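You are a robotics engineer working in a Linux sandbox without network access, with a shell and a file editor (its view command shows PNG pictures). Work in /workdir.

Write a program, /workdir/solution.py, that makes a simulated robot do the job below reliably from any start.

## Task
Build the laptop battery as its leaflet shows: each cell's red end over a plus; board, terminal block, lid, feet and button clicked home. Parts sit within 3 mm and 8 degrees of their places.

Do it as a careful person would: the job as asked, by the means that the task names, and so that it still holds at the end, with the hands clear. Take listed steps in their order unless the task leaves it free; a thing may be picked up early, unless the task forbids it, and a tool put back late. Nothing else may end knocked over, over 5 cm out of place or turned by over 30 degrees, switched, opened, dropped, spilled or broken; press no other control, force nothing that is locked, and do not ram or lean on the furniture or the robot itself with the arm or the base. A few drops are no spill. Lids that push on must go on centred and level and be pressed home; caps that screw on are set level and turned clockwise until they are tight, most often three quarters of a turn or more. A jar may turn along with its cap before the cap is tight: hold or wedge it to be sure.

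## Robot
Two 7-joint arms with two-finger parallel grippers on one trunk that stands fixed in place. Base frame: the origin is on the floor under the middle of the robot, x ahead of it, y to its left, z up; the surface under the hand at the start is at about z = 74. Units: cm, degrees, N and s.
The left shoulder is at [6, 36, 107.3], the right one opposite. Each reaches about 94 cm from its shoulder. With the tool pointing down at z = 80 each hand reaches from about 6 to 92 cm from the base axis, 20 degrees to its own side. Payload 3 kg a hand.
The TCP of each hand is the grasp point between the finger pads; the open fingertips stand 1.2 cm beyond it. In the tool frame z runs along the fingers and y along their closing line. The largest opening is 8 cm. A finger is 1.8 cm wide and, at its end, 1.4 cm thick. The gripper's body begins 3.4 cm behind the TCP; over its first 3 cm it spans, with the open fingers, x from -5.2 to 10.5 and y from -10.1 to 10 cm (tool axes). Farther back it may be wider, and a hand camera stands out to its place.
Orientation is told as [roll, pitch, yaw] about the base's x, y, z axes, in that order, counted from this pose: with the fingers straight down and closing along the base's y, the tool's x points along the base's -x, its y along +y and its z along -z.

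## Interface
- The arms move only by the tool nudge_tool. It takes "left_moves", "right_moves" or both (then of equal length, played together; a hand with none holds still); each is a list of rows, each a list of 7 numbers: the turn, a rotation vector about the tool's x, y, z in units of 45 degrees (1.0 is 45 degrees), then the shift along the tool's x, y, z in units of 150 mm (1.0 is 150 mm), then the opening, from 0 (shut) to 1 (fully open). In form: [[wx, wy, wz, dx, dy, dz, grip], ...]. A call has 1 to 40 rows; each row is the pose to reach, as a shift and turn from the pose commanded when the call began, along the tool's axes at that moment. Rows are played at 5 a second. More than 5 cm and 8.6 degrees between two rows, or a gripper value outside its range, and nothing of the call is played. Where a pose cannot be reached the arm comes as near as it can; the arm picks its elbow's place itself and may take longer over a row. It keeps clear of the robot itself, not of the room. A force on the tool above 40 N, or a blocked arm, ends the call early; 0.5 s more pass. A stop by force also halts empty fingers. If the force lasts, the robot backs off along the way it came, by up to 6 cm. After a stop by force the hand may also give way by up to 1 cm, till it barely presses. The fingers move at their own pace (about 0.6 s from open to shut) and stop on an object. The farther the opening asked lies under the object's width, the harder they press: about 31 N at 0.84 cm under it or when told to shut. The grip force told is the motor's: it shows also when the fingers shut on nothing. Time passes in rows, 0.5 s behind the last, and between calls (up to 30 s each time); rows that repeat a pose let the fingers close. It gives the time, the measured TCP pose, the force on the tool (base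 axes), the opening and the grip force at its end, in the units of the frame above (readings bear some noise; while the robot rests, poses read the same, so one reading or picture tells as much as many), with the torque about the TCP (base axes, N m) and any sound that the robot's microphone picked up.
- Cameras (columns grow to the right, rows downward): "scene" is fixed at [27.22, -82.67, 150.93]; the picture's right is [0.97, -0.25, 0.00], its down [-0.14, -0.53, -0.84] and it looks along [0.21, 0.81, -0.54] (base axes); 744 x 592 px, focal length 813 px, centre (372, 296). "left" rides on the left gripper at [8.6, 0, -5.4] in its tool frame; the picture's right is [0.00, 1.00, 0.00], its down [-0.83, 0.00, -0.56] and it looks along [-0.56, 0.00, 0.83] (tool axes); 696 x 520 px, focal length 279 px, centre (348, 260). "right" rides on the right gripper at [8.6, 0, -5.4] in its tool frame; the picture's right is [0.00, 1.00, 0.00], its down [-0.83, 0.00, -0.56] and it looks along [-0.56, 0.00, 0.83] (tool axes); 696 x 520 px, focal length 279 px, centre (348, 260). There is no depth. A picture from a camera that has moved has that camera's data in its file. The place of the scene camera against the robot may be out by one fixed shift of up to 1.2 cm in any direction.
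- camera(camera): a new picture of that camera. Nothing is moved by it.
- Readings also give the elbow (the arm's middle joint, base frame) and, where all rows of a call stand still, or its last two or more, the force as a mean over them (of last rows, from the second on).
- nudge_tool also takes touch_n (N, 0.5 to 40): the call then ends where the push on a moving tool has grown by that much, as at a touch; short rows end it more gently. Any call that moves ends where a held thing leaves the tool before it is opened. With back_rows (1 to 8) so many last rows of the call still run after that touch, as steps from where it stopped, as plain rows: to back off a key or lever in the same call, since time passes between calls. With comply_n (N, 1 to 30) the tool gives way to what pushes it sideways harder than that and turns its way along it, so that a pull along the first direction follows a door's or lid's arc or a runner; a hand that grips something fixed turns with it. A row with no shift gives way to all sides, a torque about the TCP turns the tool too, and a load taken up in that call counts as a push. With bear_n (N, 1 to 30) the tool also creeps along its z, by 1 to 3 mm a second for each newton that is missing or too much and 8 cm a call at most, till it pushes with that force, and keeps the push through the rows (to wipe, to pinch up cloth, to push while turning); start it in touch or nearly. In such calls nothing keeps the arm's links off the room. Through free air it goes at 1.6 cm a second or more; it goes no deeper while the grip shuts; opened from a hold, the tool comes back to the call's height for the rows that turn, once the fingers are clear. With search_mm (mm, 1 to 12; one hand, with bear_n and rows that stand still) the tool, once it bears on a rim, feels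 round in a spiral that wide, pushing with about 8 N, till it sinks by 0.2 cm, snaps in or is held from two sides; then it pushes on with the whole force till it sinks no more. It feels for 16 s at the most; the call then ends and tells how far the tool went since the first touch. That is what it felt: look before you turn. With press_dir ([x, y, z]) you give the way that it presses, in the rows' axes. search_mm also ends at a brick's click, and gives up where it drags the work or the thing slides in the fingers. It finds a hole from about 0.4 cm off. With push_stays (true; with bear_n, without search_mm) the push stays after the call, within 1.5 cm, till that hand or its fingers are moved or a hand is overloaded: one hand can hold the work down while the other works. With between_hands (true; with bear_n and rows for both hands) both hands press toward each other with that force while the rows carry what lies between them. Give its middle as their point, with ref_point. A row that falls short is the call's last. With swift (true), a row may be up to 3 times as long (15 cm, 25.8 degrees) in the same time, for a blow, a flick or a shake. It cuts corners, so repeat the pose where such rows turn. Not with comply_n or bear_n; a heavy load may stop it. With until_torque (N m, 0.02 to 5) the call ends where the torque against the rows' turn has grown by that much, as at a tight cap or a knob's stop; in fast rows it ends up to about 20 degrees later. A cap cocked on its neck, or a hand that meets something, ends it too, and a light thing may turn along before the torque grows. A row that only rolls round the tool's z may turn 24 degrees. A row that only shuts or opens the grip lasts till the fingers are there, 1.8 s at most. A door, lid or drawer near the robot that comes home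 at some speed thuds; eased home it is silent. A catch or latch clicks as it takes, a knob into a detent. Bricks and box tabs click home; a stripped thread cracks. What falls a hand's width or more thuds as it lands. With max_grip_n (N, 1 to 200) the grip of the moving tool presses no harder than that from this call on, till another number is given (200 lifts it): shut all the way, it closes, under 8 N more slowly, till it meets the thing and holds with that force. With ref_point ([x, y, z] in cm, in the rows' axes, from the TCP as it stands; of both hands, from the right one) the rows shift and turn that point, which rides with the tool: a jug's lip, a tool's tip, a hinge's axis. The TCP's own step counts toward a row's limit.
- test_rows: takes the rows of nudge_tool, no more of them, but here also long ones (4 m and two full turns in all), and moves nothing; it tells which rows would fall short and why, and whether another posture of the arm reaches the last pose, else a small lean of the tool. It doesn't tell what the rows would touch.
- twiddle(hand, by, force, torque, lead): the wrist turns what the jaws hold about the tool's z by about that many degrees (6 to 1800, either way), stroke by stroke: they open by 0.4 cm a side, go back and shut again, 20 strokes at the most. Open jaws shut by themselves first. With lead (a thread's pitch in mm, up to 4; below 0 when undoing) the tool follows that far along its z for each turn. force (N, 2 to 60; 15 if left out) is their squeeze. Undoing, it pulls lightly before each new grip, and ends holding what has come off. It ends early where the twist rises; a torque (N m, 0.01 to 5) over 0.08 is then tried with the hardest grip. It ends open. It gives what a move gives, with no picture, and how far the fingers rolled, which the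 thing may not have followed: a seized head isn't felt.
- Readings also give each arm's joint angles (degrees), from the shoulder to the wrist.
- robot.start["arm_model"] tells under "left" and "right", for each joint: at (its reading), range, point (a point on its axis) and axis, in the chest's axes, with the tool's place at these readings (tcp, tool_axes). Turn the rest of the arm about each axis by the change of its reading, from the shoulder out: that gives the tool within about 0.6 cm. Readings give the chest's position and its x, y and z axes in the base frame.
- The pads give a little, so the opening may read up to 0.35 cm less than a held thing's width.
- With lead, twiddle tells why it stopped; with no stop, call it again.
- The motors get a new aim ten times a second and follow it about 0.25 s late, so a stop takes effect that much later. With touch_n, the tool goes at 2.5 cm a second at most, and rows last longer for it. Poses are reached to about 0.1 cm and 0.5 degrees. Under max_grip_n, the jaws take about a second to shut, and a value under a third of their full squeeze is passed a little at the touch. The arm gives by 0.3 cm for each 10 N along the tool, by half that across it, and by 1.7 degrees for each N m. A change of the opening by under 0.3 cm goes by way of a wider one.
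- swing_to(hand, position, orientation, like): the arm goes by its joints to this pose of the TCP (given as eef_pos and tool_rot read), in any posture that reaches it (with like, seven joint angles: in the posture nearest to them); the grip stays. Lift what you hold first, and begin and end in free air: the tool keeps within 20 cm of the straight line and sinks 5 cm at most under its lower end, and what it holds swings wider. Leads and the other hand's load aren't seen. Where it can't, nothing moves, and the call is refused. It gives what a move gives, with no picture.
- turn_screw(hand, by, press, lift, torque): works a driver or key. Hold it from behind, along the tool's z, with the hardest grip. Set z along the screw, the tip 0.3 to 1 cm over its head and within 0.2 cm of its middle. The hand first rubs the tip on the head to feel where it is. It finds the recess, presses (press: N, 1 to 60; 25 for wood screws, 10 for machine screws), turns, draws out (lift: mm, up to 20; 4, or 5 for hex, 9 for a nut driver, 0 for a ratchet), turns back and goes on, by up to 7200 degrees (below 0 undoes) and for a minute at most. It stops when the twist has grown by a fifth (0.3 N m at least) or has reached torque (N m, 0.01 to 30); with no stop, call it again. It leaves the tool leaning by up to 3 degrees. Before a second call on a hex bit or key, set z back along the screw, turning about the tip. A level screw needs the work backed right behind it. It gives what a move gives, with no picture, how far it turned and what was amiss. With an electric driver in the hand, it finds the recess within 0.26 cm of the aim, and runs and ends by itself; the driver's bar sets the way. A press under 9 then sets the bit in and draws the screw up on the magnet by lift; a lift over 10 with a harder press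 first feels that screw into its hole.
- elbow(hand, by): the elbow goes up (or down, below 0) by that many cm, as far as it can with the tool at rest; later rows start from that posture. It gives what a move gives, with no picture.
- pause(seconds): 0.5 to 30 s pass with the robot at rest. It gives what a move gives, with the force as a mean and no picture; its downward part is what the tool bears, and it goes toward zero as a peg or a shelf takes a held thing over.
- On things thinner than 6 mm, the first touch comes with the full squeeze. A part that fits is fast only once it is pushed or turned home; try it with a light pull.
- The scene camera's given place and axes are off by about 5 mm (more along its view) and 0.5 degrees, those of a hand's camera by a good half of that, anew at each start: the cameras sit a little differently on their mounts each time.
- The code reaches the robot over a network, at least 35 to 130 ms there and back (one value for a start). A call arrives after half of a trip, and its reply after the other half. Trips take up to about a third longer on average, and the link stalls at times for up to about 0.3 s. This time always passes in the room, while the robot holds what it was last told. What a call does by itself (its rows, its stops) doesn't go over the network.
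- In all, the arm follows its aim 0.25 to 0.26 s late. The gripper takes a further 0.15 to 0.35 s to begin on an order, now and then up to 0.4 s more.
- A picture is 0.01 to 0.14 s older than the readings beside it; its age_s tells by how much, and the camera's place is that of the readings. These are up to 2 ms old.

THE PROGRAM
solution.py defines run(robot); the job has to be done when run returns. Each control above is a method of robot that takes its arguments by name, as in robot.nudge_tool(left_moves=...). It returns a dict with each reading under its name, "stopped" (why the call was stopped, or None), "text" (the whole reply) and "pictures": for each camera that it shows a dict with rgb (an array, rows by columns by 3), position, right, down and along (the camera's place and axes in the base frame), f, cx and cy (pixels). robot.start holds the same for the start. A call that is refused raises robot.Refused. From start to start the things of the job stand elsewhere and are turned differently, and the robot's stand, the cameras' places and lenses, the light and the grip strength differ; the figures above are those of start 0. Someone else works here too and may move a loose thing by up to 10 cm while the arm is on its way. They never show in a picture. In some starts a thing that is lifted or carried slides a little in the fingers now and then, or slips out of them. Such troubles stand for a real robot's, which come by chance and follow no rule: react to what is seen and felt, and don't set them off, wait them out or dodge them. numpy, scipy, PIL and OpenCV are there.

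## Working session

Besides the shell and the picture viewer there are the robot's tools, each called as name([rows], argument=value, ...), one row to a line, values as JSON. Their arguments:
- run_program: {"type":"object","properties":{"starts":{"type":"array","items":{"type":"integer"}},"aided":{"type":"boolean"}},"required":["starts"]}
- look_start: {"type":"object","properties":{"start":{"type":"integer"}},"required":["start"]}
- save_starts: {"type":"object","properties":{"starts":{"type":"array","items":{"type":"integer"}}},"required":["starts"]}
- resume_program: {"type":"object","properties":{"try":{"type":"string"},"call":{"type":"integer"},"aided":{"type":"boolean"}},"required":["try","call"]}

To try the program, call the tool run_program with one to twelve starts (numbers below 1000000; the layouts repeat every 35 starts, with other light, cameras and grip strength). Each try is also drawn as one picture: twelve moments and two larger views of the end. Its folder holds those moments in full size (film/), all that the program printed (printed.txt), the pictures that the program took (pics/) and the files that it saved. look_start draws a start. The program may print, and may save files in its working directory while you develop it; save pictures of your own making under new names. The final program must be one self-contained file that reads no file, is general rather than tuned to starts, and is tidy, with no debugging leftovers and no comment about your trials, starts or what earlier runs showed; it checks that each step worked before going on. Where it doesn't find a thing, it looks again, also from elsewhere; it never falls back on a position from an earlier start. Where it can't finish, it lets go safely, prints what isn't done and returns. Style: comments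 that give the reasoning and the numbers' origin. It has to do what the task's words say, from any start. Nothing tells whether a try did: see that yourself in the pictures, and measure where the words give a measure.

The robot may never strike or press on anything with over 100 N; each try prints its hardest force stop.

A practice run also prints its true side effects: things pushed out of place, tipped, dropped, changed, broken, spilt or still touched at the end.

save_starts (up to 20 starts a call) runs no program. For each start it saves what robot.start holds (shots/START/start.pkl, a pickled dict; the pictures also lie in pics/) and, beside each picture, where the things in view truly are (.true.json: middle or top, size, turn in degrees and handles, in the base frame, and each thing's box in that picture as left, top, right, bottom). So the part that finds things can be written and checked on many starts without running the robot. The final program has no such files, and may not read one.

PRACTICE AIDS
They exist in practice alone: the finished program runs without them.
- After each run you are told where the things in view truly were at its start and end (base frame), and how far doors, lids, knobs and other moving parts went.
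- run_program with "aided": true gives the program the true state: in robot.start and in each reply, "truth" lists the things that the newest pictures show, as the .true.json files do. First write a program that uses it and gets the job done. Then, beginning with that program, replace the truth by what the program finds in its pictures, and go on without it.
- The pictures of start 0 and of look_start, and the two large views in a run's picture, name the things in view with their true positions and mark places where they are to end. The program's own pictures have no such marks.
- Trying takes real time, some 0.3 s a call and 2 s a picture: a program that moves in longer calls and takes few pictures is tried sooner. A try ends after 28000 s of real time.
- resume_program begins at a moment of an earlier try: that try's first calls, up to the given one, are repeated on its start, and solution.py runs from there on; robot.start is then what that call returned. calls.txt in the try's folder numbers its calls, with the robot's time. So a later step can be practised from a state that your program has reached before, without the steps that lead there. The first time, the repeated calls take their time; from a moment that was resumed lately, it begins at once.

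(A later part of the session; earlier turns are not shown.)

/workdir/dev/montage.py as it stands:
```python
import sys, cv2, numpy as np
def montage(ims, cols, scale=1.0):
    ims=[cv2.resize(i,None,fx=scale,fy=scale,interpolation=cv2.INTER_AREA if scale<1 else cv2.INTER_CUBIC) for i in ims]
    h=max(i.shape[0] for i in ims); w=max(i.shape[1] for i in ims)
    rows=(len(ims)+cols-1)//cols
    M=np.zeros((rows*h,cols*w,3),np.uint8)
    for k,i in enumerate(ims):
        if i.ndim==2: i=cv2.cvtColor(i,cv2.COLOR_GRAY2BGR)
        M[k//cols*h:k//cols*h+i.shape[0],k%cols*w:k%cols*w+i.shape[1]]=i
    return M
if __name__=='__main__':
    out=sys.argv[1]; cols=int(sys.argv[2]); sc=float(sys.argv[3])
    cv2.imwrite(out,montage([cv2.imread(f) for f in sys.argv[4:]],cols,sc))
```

```bash
cd /workdir && cat > dev/base.py <<'E'
import numpy as np, cv2, json, pickle
from scipy.spatial.transform import Rotation as Rot
R0=np.diag([-1.,1.,-1.])
def rot_of(rpy): return Rot.from_euler('xyz',rpy,degrees=True).as_matrix()@R0
def rpy_of(R): return Rot.from_matrix(R@R0).as_euler('xyz',degrees=True)
class Arm:
    def __init__(s,robot,hand):
        s.r=robot; s.h=hand; s.last=robot.start
        s.p=np.array(s.last[hand+'_eef_pos'],float); s.R=rot_of(s.last[hand+'_tool_rot']); s.g=min(1,s.last[hand+'_width']/8)
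    def get(s,k): return np.array(s.last[s.h+'_'+k])
    def rows(s,p,R,g,step=4.5,ang=8.0):
        d=s.R.T@(p-s.p); w=Rot.from_matrix(s.R.T@R).as_rotvec(degrees=True)
        n=int(max(1,np.ceil(np.linalg.norm(d)/step),np.ceil(np.linalg.norm(w)/ang)))
        return [list(w*k/n/45)+list(d*k/n/15)+[g] for k in range(1,n+1)]
    def move(s,p=None,rpy=None,g=None,step=4.5,hold=0,R=None,**kw):
        p=s.p if p is None else np.array(p,float)
        if R is None: R=s.R if rpy is None else rot_of(rpy)
        g=s.g if g is None else g
        rows=s.rows(p,R,g,step); rows+= [rows[-1]]*hold
        s.last=s.r.nudge_tool(**{s.h+'_moves':[[float(x) for x in r] for r in rows]},**kw)
        s.p,s.R,s.g=p,R,g
        if s.last['stopped'] or 'bear_n' in kw:
            s.p=s.get('eef_pos'); s.R=rot_of(s.get('tool_rot'))
        print(s.h,'to',p.round(2),rpy_of(R).round(1),kw,'->',s.get('eef_pos'),s.get('tool_rot'),'F',s.get('contact_force'),'w',s.get('width'),s.get('finger_force'),'q',s.get('joint angles'),s.last['stopped'],list(s.last['pictures']))
        return s.last
    def cam_at(s,c,rpy):
        R=rot_of(rpy); return s.move(np.array(c)-R@np.array([8.6,0,-5.4]),rpy)
E
cat dev/base.py > solution.py; cat >> solution.py <<'E'
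def run(robot):
    L=Arm(robot,'left'); Rr=Arm(robot,'right')
    r=Rr.move([45,-30,104]); print(r['text']); print(r.keys())
    L.move([72,30,104],[0,-35,0]); r=robot.camera(camera='left'); print(r['text']); print(r.get('truth'))
    L.move([78,28,104],[0,-35,0]); robot.camera(camera='left')
    L.move([78,12,104],[0,-35,0]); robot.camera(camera='left')
    L.move([78,28,92],[0,-30,0]); robot.camera(camera='left')
    L.move([78,12,92],[0,-30,0]); robot.camera(camera='left')
    L.move([66,20,90],[0,0,0]); robot.camera(camera='left')
    for y in (12,20,28):
        L.move([67,y,80],[0,0,0]); robot.camera(camera='left')
    L.move([66,20,95],[0,0,0])
    for y in (12,20,28):
        L.cam_at([63,y,89],[0,30,0]); robot.camera(camera='left')
    L.move([66,20,95],[0,0,0])
    for y in (10,24):
        L.move([77,y,82],[0,0,0]); robot.camera(camera='left')
    L.move([50,36,100],[0,0,0])
    robot.camera(camera='scene')
E
```

```text
(no output)
```

run_program(starts=[0], aided=true)

```text
start 0: the program ran to its end; ended at 30 s after 33 calls; force stops 0; side effects: none; picture: runs/004_start0/film.png
truly, at the start (base frame, cm): battery cell middle [47.9, 43.6, 74.9], turned 77.0 degrees; battery cell middle [79.1, 46.6, 74.9], turned -14.0 degrees; battery cell middle [67.1, 38.0, 74.9], turned -34.0 degrees; battery cell middle [43.3, 34.8, 74.9], turned 123.0 degrees; battery cell middle [84.0, 53.7, 74.9], turned -155.0 degrees; battery cell middle [69.2, 47.3, 75.3], turned -73.0 degrees; contact plate middle [55.9, 37.1, 74.9], turned -46.0 degrees; contact plate middle [75.4, 37.3, 74.9], turned -103.0 degrees; contact plate middle [43.4, 24.0, 74.9], turned 152.0 degrees; contact plate middle [54.3, 8.5, 74.9], turned -115.0 degrees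; protection board middle [51.2, 15.5, 75.4], turned -90.0 degrees; terminal block middle [46.6, 4.9, 75.2], turned -151.0 degrees; battery lid middle [76.7, 17.4, 74.9], turned -89.0 degrees; battery foot middle [70.4, 21.7, 74.5], turned -115.0 degrees; battery foot middle [53.2, -5.2, 74.5], turned 62.0 degrees; release button middle [58.1, 1.8, 74.6], turned -174.0 degrees
truly, at the end (base frame, cm): battery cell middle [79.1, 46.6, 74.9], turned -14.0 degrees; battery cell middle [67.1, 38.0, 74.9], turned -34.0 degrees; battery cell middle [43.3, 34.8, 74.9], turned 123.0 degrees; battery cell middle [84.0, 53.7, 74.9], turned -155.0 degrees; contact plate middle [55.9, 37.1, 74.9], turned -46.0 degrees; contact plate middle [75.4, 37.3, 74.9], turned -103.0 degrees; contact plate middle [43.4, 24.0, 74.9], turned 152.0 degrees; contact plate middle [54.3, 8.5, 74.9], turned -115.0 degrees; protection board middle [51.2, 15.5, 75.4], turned -90.0 degrees; terminal block middle [46.6, 4.9, 75.2], turned -151.0 degrees; battery lid middle [76.7, 17.4, 74.9], turned -89.0 degrees; battery foot middle [70.4, 21.7, 74.5], turned -115.0 degrees; battery foot middle [53.2, -5.2, 74.5], turned 62.0 degrees; release button middle [58.1, 1.8, 74.6], turned -174.0 degrees; slotted stand middle [51.2, 23.5, 74.6], turned -90.0 degrees; cell rest middle [63.2, 45.0, 74.3], turned -90.0 degrees
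] F [0.6 0.3 0.8] w 7.99 0.1 q [  1.4  20.2   4.5 109.1 -16.2  16.5  19. ] None []
left to [ 78.  12. 104.] [  0. -35.   0.] {} -> [ 77.93  11.98 104.01] [  0.  -35.   -0.1] F [-0.2 -0.7  0.5] w 7.99 0.0 q [ 19.3  25.9  -0.9  98.8 -25.8  23.9  39.4] None []
left to [78. 28. 92.] [  0. -30.   0.] {} -> [78.01 28.06 91.9 ] [  0.  -30.3  -0.1] F [ 0.3  1.1 -0.3] w 7.99 0.1 q [  2.2  32.    2.9 108.  -20.1  10.4  22.9] None []
left to [78. 12. 92.] [  0. -30.   0.] {} -> [78.01 12.18 91.96] [  0.2 -30.    0.1] F [0.1 0.  0.6] w 7.99 0.2 q [ 21.6  37.   -4.2  97.7 -22.9  18.2  39.2] None []
left to [66. 20. 90.] [0. 0. 0.] {} -> [65.93 20.05 90.01] [ 0.  -0.1  0. ] F [-0.4 -0.1  0.1] w 7.99 0.0 q [  6.2  24.8   9.2 111.5  -5.6  44.   18.5] None []
left to [67. 12. 80.] [0. 0. 0.] {} -> [66.92 12.11 79.96] [0.1 0.1 0. ] F [0.3 0.1 0. ] w 7.99 0.0 q [ 12.2  40.8   9.8 101.9 -10.5  38.3  28. ] None []
left to [67. 20. 80.] [0. 0. 0.] {} -> [67.   19.94 79.95] [ 0.   0.  -0.1] F [ 0.2  0.1 -0.6] w 7.99 0.0 q [  5.8  37.6   9.2 108.1  -9.8  35.1  21. ] None []
left to [67. 28. 80.] [0. 0. 0.] {} -> [66.94 28.09 79.94] [0. 0. 0.] F [-0.7  0.6  0.4] w 7.99 0.1 q [ -1.1  35.4   8.5 112.   -9.   33.2  13.3] None []
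left to [66. 20. 95.] [0. 0. 0.] {} -> [65.9  20.06 95.02] [0. 0. 0.] F [-0.2  0.2 -0.2] w 7.99 0.0 q [  3.5  20.4  12.2 110.2  -5.5  50.   18.5] None []
left to [67.75 12.   80.02] [ 0. 30.  0.] {} -> [67.83 12.14 80.01] [ 0.1 30.1  0. ] F [-0.1  0.   1.3] w 7.99 0.1 q [10.5 61.  13.  62.3 -1.6 86.  20.3] None []
left to [67.75 20.   80.02] [ 0. 30.  0.] {} -> [67.81 19.95 79.82] [-0.2 30.1 -0.1] F [-0.2  0.3 -0.2] w 7.99 0.0 q [ 4.8 55.7 11.3 72.  -2.4 82.2 14.5] None []
left to [67.75 28.   80.02] [ 0. 30.  0.] {} -> [67.87 27.97 79.89] [ 0.  30.1  0. ] F [-0.2 -0.2  0.1] w 7.99 0.0 q [-0.2 52.8  9.1 76.8 -3.6 80.8  8.8] None []
left to [66. 20. 95.] [0. 0. 0.] {} -> [66.08 20.1  94.98] [ 0.1 -0.1 -0.2] F [ 0.6  0.1 -0.3] w 7.99 0.0 q [  2.4  20.7  13.4 109.8  -6.3  50.1  18.8] None []
left to [77. 10. 82.] [0. 0. 0.] {} -> [76.99 10.09 82.09] [ 0.2  0.1 -0.2] F [-0.6  0.3  1.4] w 7.99 0.1 q [ 12.9  56.3  10.5  69.5 -10.9  55.3  24.9] None []
left to [77. 24. 82.] [0. 0. 0.] {} -> [76.99 23.89 81.97] [ 0.  -0.1 -0.2] F [-0.5 -0.5  0.5] w 7.99 0.0 q [ 2.  48.8  9.6 83.4 -9.7 48.4 14.6] None []
left to [ 50.  36. 100.] [0. 0. 0.] {} -> [ 49.96  36.02 100.  ] [ 0.1 -0.3 -0.2] F [-0.2 -0.2  0.2] w 7.99 0.1 q [ -9.4 -13.3   9.4 144.6   2.7  48.3  -2.2] None []
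```

```bash
cd /workdir && ls runs/004_start0 runs/004_start0/pics; head -50 runs/004_start0/printed.txt | cut -c1-600; head -5 runs/004_start0/calls.txt | cut -c1-300
```

```text
runs/004_start0:
calls.txt
film
film.png
pics
printed.txt
solution.py

runs/004_start0/pics:
000_left.json
000_left.png
000_right.json
000_right.png
000_scene.json
000_scene.png
003_left.json
003_left.png
006_left.json
006_left.png
008_left.json
008_left.png
010_left.json
010_left.png
012_left.json
012_left.png
015_left.json
015_left.png
017_left.json
017_left.png
019_left.json
019_left.png
021_left.json
021_left.png
025_left.json
025_left.png
027_left.json
027_left.png
029_left.json
029_left.png
033_left.json
033_left.png
035_left.json
035_left.png
038_scene.json
038_scene.png
right to [ 45. -30. 104.] [0. 0. 0.] {} -> [ 45.02 -29.99 104.01] [ 0.2 -0.1  0. ] F [1.5 0.4 0.3] w 7.98 0.0 q [ 15.4 -25.   -6.6 149.   -3.1  55.8  11.2] None []
time_s: 2.0
left_eef_pos: [44.75, 37.25, 99.91]
left_tool_rot: [0.0, 0.0, 0.0]
left_contact_force: [0.6, 0.6, 0.2]
left_ft_torque: [-0.03, -0.01, -0.01]
left_width: 7.99
left_finger_force: 0.1
left_joint angles: [-4.3, -22.4, 2.5, 153.5, 1.3, 48.9, -2.9]
left_elbow: [1.93, 34.87, 139.7]
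right_eef_pos: [45.02, -29.99, 104.01]
right_tool_rot: [0.2, -0.1, 0.0]
right_contact_force: [1.5, 0.4, 0.3]
right_ft_torque: [-0.01, 0.03, 0.01]
right_width: 7.98
right_finger_force: 0.0
right_joint angles: [15.4, -25.0, -6.6, 149.0, -3.1, 55.8, 11.2]
right_elbow: [0.63, -38.45, 139.37]
right joints allow a turn about the tool's z of: [160.0, -260.0]
chest position: [0.03, 0.02, 107.31]
chest axes: [[1.0, -0.0001, -0.0002], [0.0001, 1.0, -0.0002], [0.0002, 0.0002, 1.0]]
dict_keys(['stopped', 'text', 'time_s', 'left_eef_pos', 'left_tool_rot', 'left_contact_force', 'left_ft_torque', 'left_width', 'left_finger_force', 'left_joint angles', 'left_elbow', 'right_eef_pos', 'right_tool_rot', 'right_contact_force', 'right_ft_torque', 'right_width', 'right_finger_force', 'right_joint angles', 'right_elbow', "right joints allow a turn about the tool's z of", 'chest position', 'chest axes', 'truth', 'pictures'])
left to [ 72.  30. 104.] [  0. -35.   0.] {} -> [ 71.89  29.94 103.96] [  0.3 -34.8  -0.4] F [ 0.1  0.4 -0.2] w 7.99 0.1 q [ -0.6  10.7   4.8 123.2 -15.8  11.9  18.1] None []
taken
[{'name': 'battery cell', 'centre': [47.9, 43.6, 74.9], 'size': [6.5, 1.8, 1.8], 'yaw': 77.0, 'tilt': 0, 'foot_top_z': [74.0, 75.8]}, {'name': 'battery cell', 'centre': [79.1, 46.6, 74.9], 'size': [6.5, 1.8, 1.8], 'yaw': -14.0, 'tilt': 0, 'foot_top_z': [74.0, 75.8]}, {'name': 'battery cell', 'centre': [67.1, 38.0, 74.9], 'size': [6.5, 1.8, 1.8], 'yaw': -34.0, 'tilt': 0, 'foot_top_z': [74.0, 75.8]}, {'name': 'battery cell', 'centre': [43.3, 34.8, 74.9], 'size': [6.5, 1.8, 1.8], 'yaw': 123.0, 'tilt': 0, 'foot_top_z': [74.0, 75.8]}, {'name': 'battery cell', 'centre': [84.0, 53.7, 74.9], 'size': [
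left to [ 78.  28. 104.] [  0. -35.   0.] {} -> [ 78.03  28.04 104.  ] [  0.2 -34.9  -0.4] F [0.6 0.3 0.8] w 7.99 0.1 q [  1.4  20.2   4.5 109.1 -16.2  16.5  19. ] None []
left to [ 78.  12. 104.] [  0. -35.   0.] {} -> [ 77.93  11.98 104.01] [  0.  -35.   -0.1] F [-0.2 -0.7  0.5] w 7.99 0.0 q [ 19.3  25.9  -0.9  98.8 -25.8  23.9  39.4] None []
left to [78. 28. 92.] [  0. -30.   0.] {} -> [78.01 28.06 91.9 ] [  0.  -30.3  -0.1] F [ 0.3  1.1 -0.3] w 7.99 0.1 q [  2.2  32.    2.9 108.  -20.1  10.4  22.9] None []
left to [78. 12. 92.] [  0. -30.   0.] {} -> [78.01 12.18 91.96] [  0.2 -30.    0.1] F [0.1 0.  0.6] w 7.99 0.2 q [ 21.6  37.   -4.2  97.7 -22.9  18.2  39.2] None []
left to [66. 20. 90.] [0. 0. 0.] {} -> [65.93 20.05 90.01] [ 0.  -0.1  0. ] F [-0.4 -0.1  0.1] w 7.99 0.0 q [  6.2  24.8   9.2 111.5  -5.6  44.   18.5] None []
left to [67. 12. 80.] [0. 0. 0.] {} -> [66.92 12.11 79.96] [0.1 0.1 0. ] F [0.3 0.1 0. ] w 7.99 0.0 q [ 12.2  40.8   9.8 101.9 -10.5  38.3  28. ] None []
left to [67. 20. 80.] [0. 0. 0.] {} -> [67.   19.94 79.95] [ 0.   0.  -0.1] F [ 0.2  0.1 -0.6] w 7.99 0.0 q [  5.8  37.6   9.2 108.1  -9.8  35.1  21. ] None []
left to [67. 28. 80.] [0. 0. 0.] {} -> [66.94 28.09 79.94] [0. 0. 0.] F [-0.7  0.6  0.4] w 7.99 0.1 q [ -1.1  35.4   8.5 112.   -9.   33.2  13.3] None []
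left to [66. 20. 95.] [0. 0. 0.] {} -> [65.9  20.06 95.02] [0. 0. 0.] F [-0.2  0.2 -0.2] w 7.99 0.0 q [  3.5  20.4  12.2 110.2  -5.5  50.   18.5] None []
left to [67.75 12.   80.02] [ 0. 30.  0.] {} -> [67.83 12.14 80.01] [ 0.1 30.1  0. ] F [-0.1  0.   1.3] w 7.99 0.1 q [10.5 61.  13.  62.3 -1.6 86.  20.3] None []
left to [67.75 20.   80.02] [ 0. 30.  0.] {} -> [67.81 19.95 79.82] [-0.2 30.1 -0.1] F [-0.2  0.3 -0.2] w 7.99 0.0 q [ 4.8 55.7 11.3 72.  -2.4 82.2 14.5] None []
left to [67.75 28.   80.02] [ 0. 30.  0.] {} -> [67.87 27.97 79.89] [ 0.  30.1  0. ] F [-0.2 -0.2  0.1] w 7.99 0.0 q [-0.2 52.8  9.1 76.8 -3.6 80.8  8.8] None []
left to [66. 20. 95.] [0. 0. 0.] {} -> [66.08 20.1  94.98] [ 0.1 -0.1 -0.2] F [ 0.6  0.1 -0.3] w 7.99 0.0 q [  2.4  20.7  13.4 109.8  -6.3  50.1  18.8] None []
left to [77. 10. 82.] [0. 0. 0.] {} -> [76.99 10.09 82.09] [ 0.2  0.1 -0.2] F [-0.6  0.3  1.4] w 7.99 0.1 q [ 12.9  56.3  10.5  69.5 -10.9  55.3  24.9] None []
left to [77. 24. 82.] [0. 0. 0.] {} -> [76.99 23.89 81.97] [ 0.  -0.1 -0.2] F [-0.5 -0.5  0.5] w 7.99 0.0 q [ 2.  48.8  9.6 83.4 -9.7 48.4 14.6] None []
left to [ 50.  36. 100.] [0. 0. 0.] {} -> [ 49.96  36.02 100.  ] [ 0.1 -0.3 -0.2] F [-0.2 -0.2  0.2] w 7.99 0.1 q [ -9.4 -13.3   9.4 144.6   2.7  48.3  -2.2] None []
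1 2.0 s nudge_tool
2 3.9 s nudge_tool
3 4.0 s camera
4 5.1 s nudge_tool
5 5.2 s camera
```

```bash
cd /workdir && cat > dev/show.py <<'E'
import sys, cv2
sys.path.insert(0,'dev')
from montage import montage
out=sys.argv[1]; cols=int(sys.argv[2]); sc=float(sys.argv[3])
cv2.imwrite(out,montage([cv2.imread(f)[::-1,::-1] for f in sys.argv[4:]],cols,sc))
E
P=runs/004_start0/pics; python3 dev/show.py out/a.png 2 1.4 $P/{006,008,010,012}_left.png;  python3 dev/show.py out/b.png 2 1.4 $P/{021,017,029,025}_left.png
```

```text
(no output)
```

View /workdir/out/a.png

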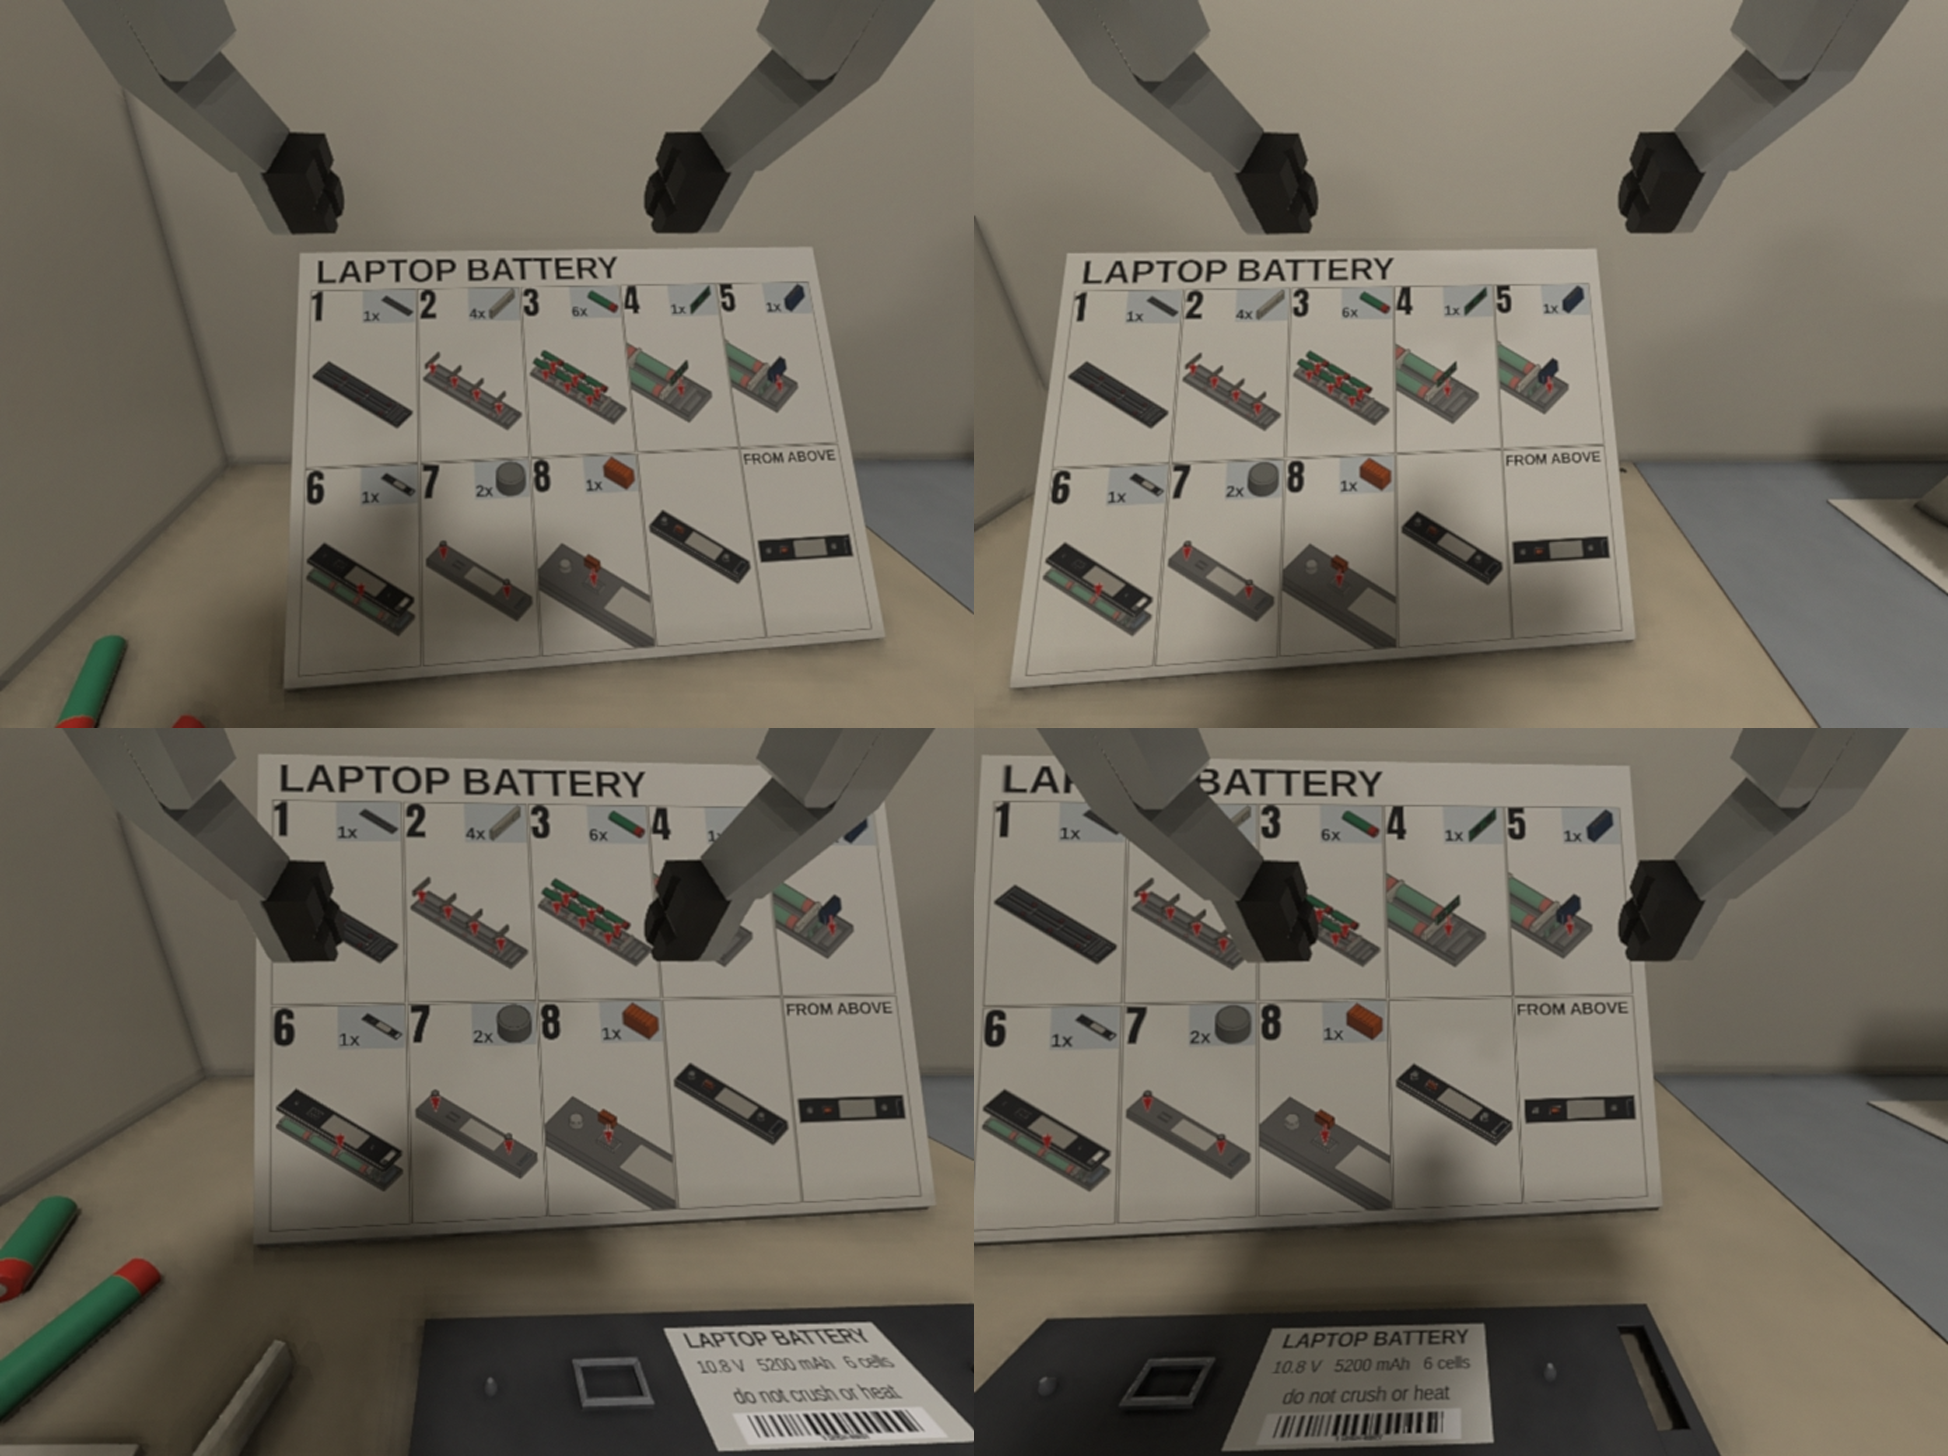

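View /workdir/out/b.png

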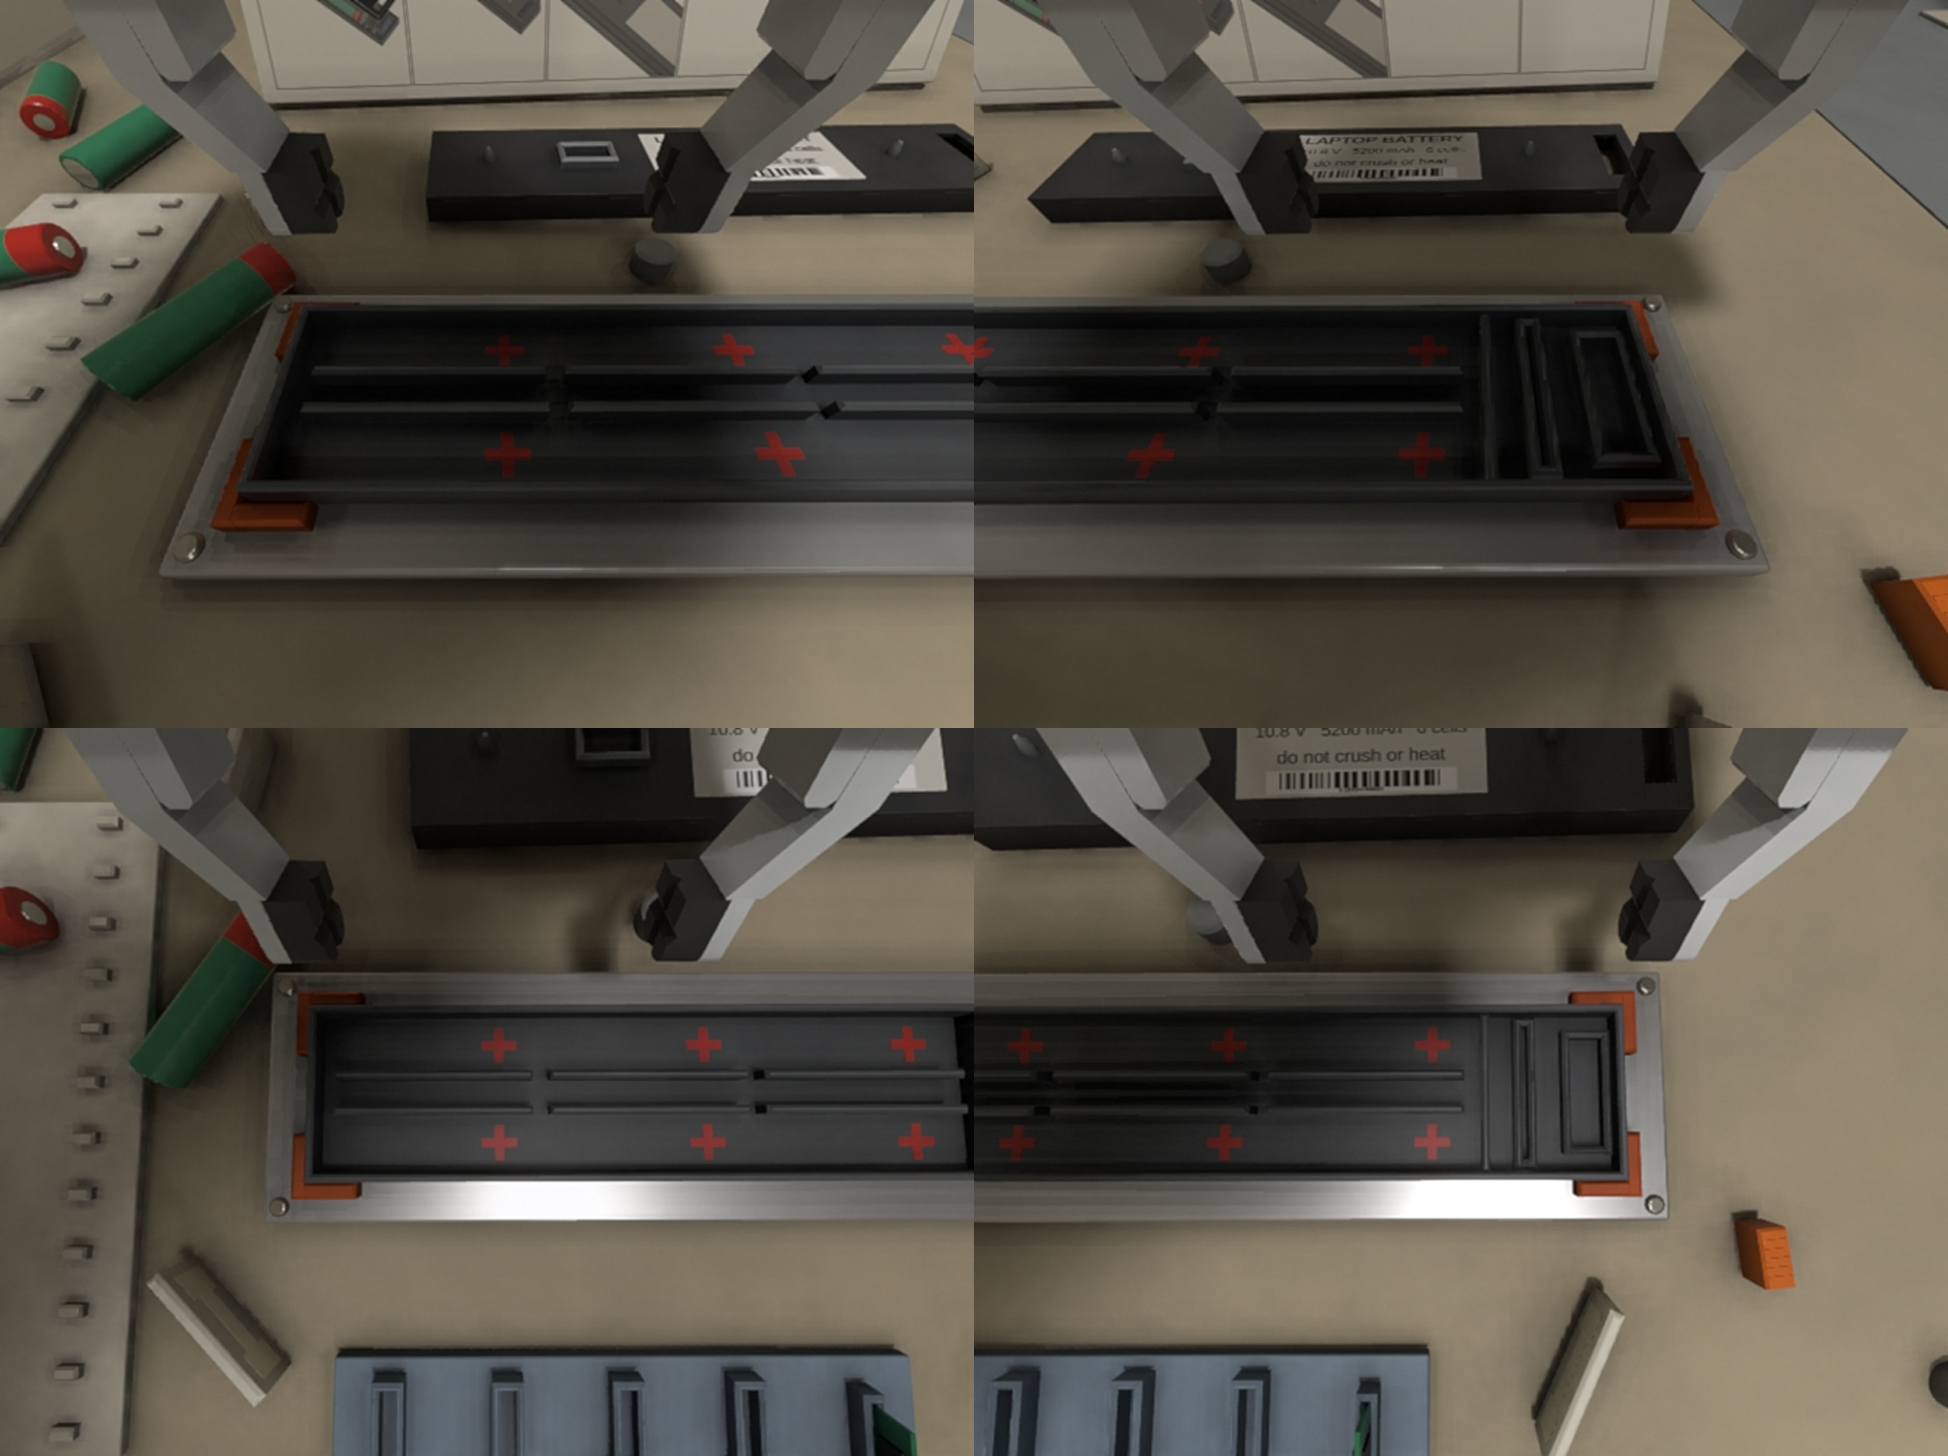

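```bash
cd /workdir && cat >> dev/base.py <<'E'
SHOTS=[]
def snap(arm,tag=''):
    r=arm.r.camera(camera=arm.h); p=dict(r['pictures'][arm.h])
    p['tag']=tag; p['hand']=arm.h; p['reading']={k:v for k,v in arm.last.items() if k not in('pictures','text')}; p['reply']={k:v for k,v in r.items() if k!='pictures'}
    SHOTS.append(p); return p
def dump(): pickle.dump(SHOTS,open('shots.pkl','wb'))
E
sed -i "s/        print(s.h,'to'.*/        if VERB: print(s.h,'to',p.round(2),rpy_of(R).round(1),kw,'->',s.get('eef_pos'),s.get('tool_rot'),'F',s.get('contact_force'),'w',s.get('width'),s.get('finger_force'),s.last['stopped'],file=LOG,flush=True)/" dev/base.py
sed -i "3a VERB=True; LOG=open('log.txt','w')" dev/base.py
cat dev/base.py > solution.py; cat >> solution.py <<'E'
def run(robot):
    L=Arm(robot,'left'); Rr=Arm(robot,'right')
    Rr.move([45,-30,104])
    c=np.array([63.2,23.5,75])
    def look(c,d,yaw,pitch,tag):
        R=rot_of([0,pitch,yaw]); al=R@np.array([-.4,0,.92])
        L.cam_at(np.array(c)-al*d,[0,pitch,yaw]); L.move(hold=1); snap(L,tag)
    for yaw,pitch in ((0,0),(0,25),(45,0),(90,0),(90,20),(0,-15),(-45,0),(-90,0),(-90,20)):
        look(c,17,yaw,pitch,'cal')
    for yaw,pitch in ((-90,0),(-90,15),(0,0),(0,15),(90,0),(90,15)):
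        look([63.2,13,75],12,yaw,pitch,'endA')
    for yaw,pitch in ((90,0),(0,15),(-90,0)):
        look([63.2,33,75],12,yaw,pitch,'endB')
    for yaw,pitch in ((-60,0),(0,0),(0,20),(60,0)):
        look([76.6,25,76],13,yaw,pitch,'lidB')
    for yaw,pitch in ((60,0),(0,0),(0,20),(-60,0)):
        look([76.8,9,76],13,yaw,pitch,'lidA')
    for name,c in (('board',[51.2,15.5,75.4]),('plate',[54.3,8.5,75]),('button',[58.1,1.8,74.6]),('block',[46.6,4.9,75.4]),('foot',[53.2,-5.2,74.6])):
        for yaw,pitch in ((-90,0),(0,0),(50,0)):
            look(c,11,yaw,pitch,name)
    L.move([50,20,100],[0,0,0])
    dump()
E
```

```text
(no output)
```

run_program(starts=[0], aided=true)

```text
start 0: the program ran to its end; ended at 140 s after 125 calls; force stops 1, the hardest at 43 N; side effects: none; picture: runs/005_start0/film.png
truly, at the start (base frame, cm): battery cell middle [47.9, 43.6, 74.9], turned 77.0 degrees; battery cell middle [79.1, 46.6, 74.9], turned -14.0 degrees; battery cell middle [67.1, 38.0, 74.9], turned -34.0 degrees; battery cell middle [43.3, 34.8, 74.9], turned 123.0 degrees; battery cell middle [84.0, 53.7, 74.9], turned -155.0 degrees; battery cell middle [69.2, 47.3, 75.3], turned -73.0 degrees; contact plate middle [55.9, 37.1, 74.9], turned -46.0 degrees; contact plate middle [75.4, 37.3, 74.9], turned -103.0 degrees; contact plate middle [43.4, 24.0, 74.9], turned 152.0 degrees; contact plate middle [54.3, 8.5, 74.9], turned -115.0 degrees; protection board middle [51.2, 15.5, 75.4], turned -90.0 degrees; terminal block middle [46.6, 4.9, 75.2], turned -151.0 degrees; battery lid middle [76.7, 17.4, 74.9], turned -89.0 degrees; battery foot middle [70.4, 21.7, 74.5], turned -115.0 degrees; battery foot middle [53.2, -5.2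, 74.5], turned 62.0 degrees; release button middle [58.1, 1.8, 74.6], turned -174.0 degrees
truly, at the end (base frame, cm): battery cell middle [47.9, 43.6, 74.9], turned 77.0 degrees; battery cell middle [79.1, 46.6, 74.9], turned -14.0 degrees; battery cell middle [43.3, 34.8, 74.9], turned 123.0 degrees; battery cell middle [84.0, 53.7, 74.9], turned -155.0 degrees; contact plate middle [55.9, 37.1, 74.9], turned -46.0 degrees; contact plate middle [43.4, 24.0, 74.9], turned 152.0 degrees; contact plate middle [50.6, 6.5, 74.2], turned 56.0 degrees; protection board middle [51.2, 15.5, 75.4], turned -90.0 degrees; terminal block middle [46.6, 4.9, 75.2], turned -151.0 degrees; battery lid middle [76.7, 17.4, 74.9], turned -89.0 degrees; battery foot middle [70.4, 21.7, 74.5], turned -115.0 degrees; battery foot middle [53.2, -5.2, 74.5], turned 62.0 degrees; release button middle [58.1, 1.8, 74.6], turned -174.0 degrees; slotted stand middle [51.2, 23.5, 74.6], turned -90.0 degrees; battery shell middle [63.7, 20.5, 75.4], turned -90.0 degrees; small drive middle [48.5, -37.7, 74.5], turned -86.0 degrees
```

```bash
cd /workdir && grep -v "None$" runs/005_start0/log.txt; ls runs/005_start0; cat > /tmp/a.py <<'E'
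import pickle, numpy as np, cv2, sys
sys.path.insert(0,'dev')
from scipy.spatial.transform import Rotation as Rot
from montage import montage
R0=np.diag([-1.,1.,-1.])
def rot_of(rpy): return Rot.from_euler('xyz',rpy,degrees=True).as_matrix()@R0
S=pickle.load(open('runs/005_start0/shots.pkl','rb'))
print(S[0]['reply'].keys())
seen=set()
for i,p in enumerate(S):
    R=rot_of(p['reading']['left_tool_rot']); t=np.array(p['reading']['left_eef_pos'])
    C=np.c_[p['right'],p['down'],p['along']]
    if i%4==0: print(i,p['tag'],(R.T@(p['position']-t)).round(3),(R.T@C[:,2]).round(4),(R.T@C[:,0]).round(4),p['f'],p['age_s'])
    for t in p['reply']['truth']:
        k=(t['name'],tuple(t['centre']))
        if k not in seen and t['name'] not in ('battery cell',): print(i,t)
        seen.add(k)
E
python3 /tmp/a.py
```

```text
left to [51.2  11.3  80.12] [  0.   0. -90.] {} -> [56.87  9.74 76.74] [ 16.1  -3.2 -84. ] F [-2.1 -0.4  1.9] w 7.99 0.6 stopped in row 7 (left hand): the force on the tool passed its limit at 43 N (the readings are from after the stop); the commanded pose is now the measured one
calls.txt
film
film.png
log.txt
pics
printed.txt
shots.pkl
solution.py
dict_keys(['stopped', 'text', 'taken', 'truth'])
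0 cal [ 8.6  -0.08 -5.42] [-0.5623  0.001   0.8269] [-1.0e-04  1.0e+00 -1.2e-03] 279.2 0.037
0 {'name': 'contact plate', 'centre': [55.9, 37.1, 74.9], 'size': [0.5, 5.2, 1.9], 'yaw': -46.0, 'tilt': 0, 'foot_top_z': [74.0, 75.9]}
0 {'name': 'contact plate', 'centre': [75.4, 37.3, 74.9], 'size': [0.5, 5.2, 1.9], 'yaw': -103.0, 'tilt': 0, 'foot_top_z': [74.0, 75.9]}
0 {'name': 'contact plate', 'centre': [43.4, 24.0, 74.9], 'size': [0.5, 5.2, 1.9], 'yaw': 152.0, 'tilt': 0, 'foot_top_z': [74.0, 75.9]}
0 {'name': 'contact plate', 'centre': [54.3, 8.5, 74.9], 'size': [0.5, 5.2, 1.9], 'yaw': -115.0, 'tilt': 0, 'foot_top_z': [74.0, 75.9]}
0 {'name': 'protection board', 'centre': [51.2, 15.5, 75.4], 'size': [0.4, 4.4, 1.8], 'yaw': -90.0, 'tilt': 0, 'foot_top_z': [74.5, 76.3]}
0 {'name': 'terminal block', 'centre': [46.6, 4.9, 75.2], 'size': [1.0, 3.6, 2.4], 'yaw': -151.0, 'tilt': 0, 'foot_top_z': [74.0, 76.4]}
0 {'name': 'battery lid', 'centre': [76.7, 17.4, 74.9], 'size': [27.2, 5.8, 1.8], 'yaw': -89.0, 'tilt': 0, 'foot_top_z': [74.0, 75.8]}
0 {'name': 'battery foot', 'centre': [70.4, 21.7, 74.5], 'size': [1.6, 1.6, 1.0], 'yaw': -115.0, 'tilt': 0, 'foot_top_z': [74.0, 75.0]}
0 {'name': 'battery foot', 'centre': [53.2, -5.2, 74.5], 'size': [1.6, 1.6, 1.0], 'yaw': 62.0, 'tilt': 0, 'foot_top_z': [74.0, 75.0]}
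0 {'name': 'release button', 'centre': [58.1, 1.8, 74.6], 'size': [2.0, 1.0, 1.3], 'yaw': -174.0, 'tilt': 0, 'foot_top_z': [74.0, 75.3]}
4 cal [ 8.698 -0.063 -5.414] [-5.632e-01  8.000e-04  8.264e-01] [ 6.e-04  1.e+00 -6.e-04] 279.2 0.024
8 cal [ 8.598  0.039 -5.46 ] [-5.617e-01  5.000e-04  8.274e-01] [-6.0e-04  1.0e+00 -1.1e-03] 279.2 0.041
12 endA [ 8.601 -0.071 -5.48 ] [-0.5621  0.0013  0.8271] [-2.0e-04  1.0e+00 -1.7e-03] 279.2 0.031
16 endB [ 8.57  -0.068 -5.454] [-0.5627  0.002   0.8266] [ 0.0011  1.     -0.0018] 279.2 0.041
20 lidB [ 8.592 -0.078 -5.465] [-0.5622  0.0012  0.827 ] [ 9.e-04  1.e+00 -8.e-04] 279.2 0.023
24 lidA [ 8.584 -0.082 -5.448] [-0.5617  0.0009  0.8272] [-8.0e-04  1.0e+00 -1.6e-03] 279.2 0.045
26 {'name': 'contact plate', 'centre': [50.6, 6.5, 74.2], 'size': [0.5, 5.2, 1.9], 'yaw': 56.0, 'tilt': 90, 'foot_top_z': [74.0, 74.5]}
28 board [ 8.645 -0.093 -5.445] [-0.5625  0.0012  0.8268] [ 3.0e-04  1.0e+00 -1.1e-03] 279.2 0.041
32 button [ 8.529  0.038 -5.445] [-5.608e-01 -1.000e-04  8.280e-01] [-5.e-04  1.e+00 -1.e-04] 279.2 0.033
36 block [ 8.602 -0.055 -5.45 ] [-0.5629  0.0011  0.8266] [ 3.0e-04  1.0e+00 -1.1e-03] 279.2 0.021
40 foot [ 8.652 -0.097 -5.46 ] [-0.5625  0.0014  0.8269] [ 0.      1.     -0.0016] 279.2 0.043
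```

```bash
cd /workdir && cat > /tmp/a.py <<'E'
import pickle, numpy as np
S=pickle.load(open('runs/005_start0/shots.pkl','rb'))
for i,p in enumerate(S):
    r=p['reading']
    print(i,p['tag'],r['time_s'],r['left_eef_pos'],r['left_tool_rot'],r['left_joint angles'],r.get("left joints allow a turn about the tool's z of"))
E
python3 /tmp/a.py | sed -n '1,12p;22,38p'
```

```text
0 cal 4.9 [64.9, 23.52, 85.25] [0.0, 0.0, 0.0] [4.3, 27.3, 7.8, 116.0, -5.9, 37.1, 15.9] [260.0, -140.0]
1 cal 7.3 [69.09, 23.55, 83.52] [-0.1, 24.7, -0.1] [3.6, 48.5, 8.6, 78.5, -2.0, 77.7, 11.5] [240.0, -120.0]
2 cal 10.3 [64.48, 24.78, 85.25] [0.2, 0.0, 44.8] [11.9, 26.2, -1.0, 117.4, 0.7, 36.6, 55.3] [300.0, -100.0]
3 cal 13.1 [63.21, 25.32, 85.24] [0.0, 0.2, 90.1] [19.8, 24.8, -9.2, 120.4, 7.0, 35.3, 95.8] [350.0, -50.0]
4 cal 15.3 [63.16, 28.66, 84.02] [-0.1, 19.8, 89.7] [1.0, 25.8, 3.3, 120.9, 32.0, 36.4, 67.2] [330.0, -60.0]
5 cal 19.3 [62.25, 23.54, 85.38] [-0.1, -15.0, -0.1] [12.1, 21.4, -0.4, 131.5, -12.6, 12.7, 23.5] [270.0, -150.0]
6 cal 22.2 [64.49, 22.25, 85.27] [0.2, 0.1, -45.0] [-1.9, 27.9, 15.4, 116.0, -12.1, 37.6, -23.7] [210.0, -180.0]
7 cal 25.0 [63.2, 21.67, 85.28] [0.1, 0.0, -90.0] [-9.6, 27.8, 23.8, 118.3, -18.2, 37.3, -63.7] [170.0, -230.0]
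8 cal 27.3 [63.24, 18.29, 84.03] [0.1, 19.8, -90.1] [7.2, 32.3, 15.0, 109.1, -34.4, 52.2, -45.2] [180.0, -220.0]
9 endA 29.5 [63.19, 9.27, 80.67] [-0.2, 0.1, -90.2] [1.7, 39.7, 24.3, 107.1, -25.0, 38.7, -49.2] [180.0, -210.0]
10 endA 33.0 [63.2, 7.88, 79.5] [-0.1, 14.8, -90.0] [13.4, 43.2, 17.4, 98.3, -32.4, 51.9, -40.0] [180.0, -200.0]
11 endA 37.0 [66.93, 13.05, 80.7] [-0.1, 0.0, 0.0] [13.8, 39.2, 7.3, 103.2, -7.4, 38.0, 25.2] [260.0, -130.0]
21 lidB 67.5 [77.26, 28.0, 82.64] [-6.6, -3.8, 60.4] [12.0, 44.3, -6.3, 92.6, 5.7, 35.9, 63.6] [300.0, -80.0]
22 lidA 69.9 [77.43, 11.93, 82.76] [-6.6, -3.8, 60.4] [24.4, 50.7, -6.9, 80.4, 4.0, 42.0, 77.7] [310.0, -60.0]
23 lidA 73.1 [79.11, 9.03, 82.91] [0.0, -7.8, 0.2] [18.1, 55.7, 3.8, 70.6, -8.0, 46.8, 25.3] [250.0, -110.0]
24 lidA 75.4 [80.35, 9.06, 82.17] [0.0, 4.4, 0.2] [18.3, 79.8, 4.9, 24.4, -3.4, 80.1, 20.2] [230.0, -100.0]
25 lidA 78.8 [76.31, 6.19, 82.66] [13.6, -7.7, -60.7] [16.4, 50.4, 8.7, 83.6, -22.7, 33.7, -21.0] [200.0, -170.0]
26 board 82.3 [56.87, 9.73, 76.74] [16.0, -3.2, -84.1] [25.1, 34.3, -2.1, 126.1, -43.4, 5.7, -17.5] [210.0, -220.0]
27 board 86.2 [55.5, 15.46, 80.02] [-0.1, -0.3, 0.3] [19.7, 25.8, 2.6, 129.6, -2.8, 24.3, 24.9] [270.0, -140.0]
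28 board 89.1 [54.0, 18.75, 80.07] [-0.3, -0.1, 50.2] [28.0, 23.3, -7.2, 134.7, 7.6, 22.1, 64.5] [320.0, -90.0]
29 plate 94.3 [54.48, 4.35, 79.65] [0.4, 0.2, -89.7] [12.1, 33.3, 20.0, 119.5, -22.5, 30.5, -41.0] [190.0, -210.0]
30 plate 98.3 [58.57, 8.49, 79.65] [-0.1, -0.2, 0.0] [24.7, 32.9, 2.8, 117.0, -3.1, 30.0, 29.7] [270.0, -130.0]
31 plate 101.3 [57.1, 11.72, 79.64] [-0.2, -0.3, 50.2] [33.3, 29.9, -7.3, 123.1, 7.5, 27.2, 70.6] [320.0, -80.0]
32 button 106.5 [58.29, -2.41, 79.31] [0.3, 0.3, -89.6] [17.6, 42.6, 19.9, 102.8, -22.4, 38.5, -39.2] [190.0, -200.0]
33 button 110.5 [62.45, 1.8, 79.29] [0.0, -0.2, 0.1] [28.7, 41.8, 2.7, 100.7, -3.1, 37.4, 33.3] [270.0, -120.0]
34 button 113.5 [60.95, 5.02, 79.3] [-0.3, -0.3, 50.2] [36.6, 38.1, -7.2, 108.2, 7.5, 33.9, 74.9] [320.0, -70.0]
35 block 118.7 [46.75, 0.73, 79.99] [0.2, 0.1, -89.8] [17.9, 28.4, 21.0, 127.9, -22.5, 27.0, -33.1] [200.0, -210.0]
36 block 122.7 [50.93, 4.86, 80.01] [0.0, -0.4, 0.1] [31.1, 27.0, 3.3, 127.4, -4.0, 25.3, 37.8] [280.0, -120.0]
37 block 125.7 [49.45, 8.14, 80.01] [-0.4, -0.3, 50.0] [40.0, 23.9, -6.5, 133.6, 6.3, 22.3, 78.3] [330.0, -80.0]
```

```bash
cd /workdir && cat > dev/geo.py <<'E'
import pickle, numpy as np, cv2, sys
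from scipy.spatial.transform import Rotation as Rot
from montage import montage
R0=np.diag([-1.,1.,-1.])
def rot_of(rpy): return Rot.from_euler('xyz',rpy,degrees=True).as_matrix()@R0
def cam(p,d=np.zeros(6)):
    C=np.c_[p['right'],p['down'],p['along']]
    return p['position']+C@d[:3], C@Rot.from_rotvec(d[3:6],degrees=True).as_matrix()
def proj(p,X,d=np.zeros(6)):
    o,C=cam(p,d); Y=(np.asarray(X,float)-o)@C
    return Y[...,:2]/Y[...,2:]*p['f']+[p['cx']-.5,p['cy']-.5]
def crop(p,X,r,sc,d=np.zeros(6),gam=0.7):
    u,v=proj(p,X,d); M=np.array([[-sc,0,sc*u+r*sc],[0,-sc,sc*v+r*sc]])
    im=cv2.warpAffine(p['rgb'][...,::-1],M,(int(2*r*sc),int(2*r*sc)),flags=cv2.INTER_CUBIC)
    return (255*(im/255.)**gam).astype(np.uint8)
E
cat > /tmp/a.py <<'E'
import sys; sys.path.insert(0,'dev')
from geo import *
S=pickle.load(open('runs/005_start0/shots.pkl','rb'))
P=dict((('board',[51.2,15.5,75.4]),('plate',[50.6,6.5,74.3]),('button',[58.1,1.8,74.6]),('block',[46.6,4.9,75.4]),('foot',[53.2,-5.2,74.6])))
ims=[crop(p,P[p['tag']],75,2.4) for p in S[27:]]
ims.append(crop(S[36],P['plate'],75,2.4))
cv2.imwrite('out/a.png',montage(ims,5))
E
python3 /tmp/a.py
```

```text
(no output)
```

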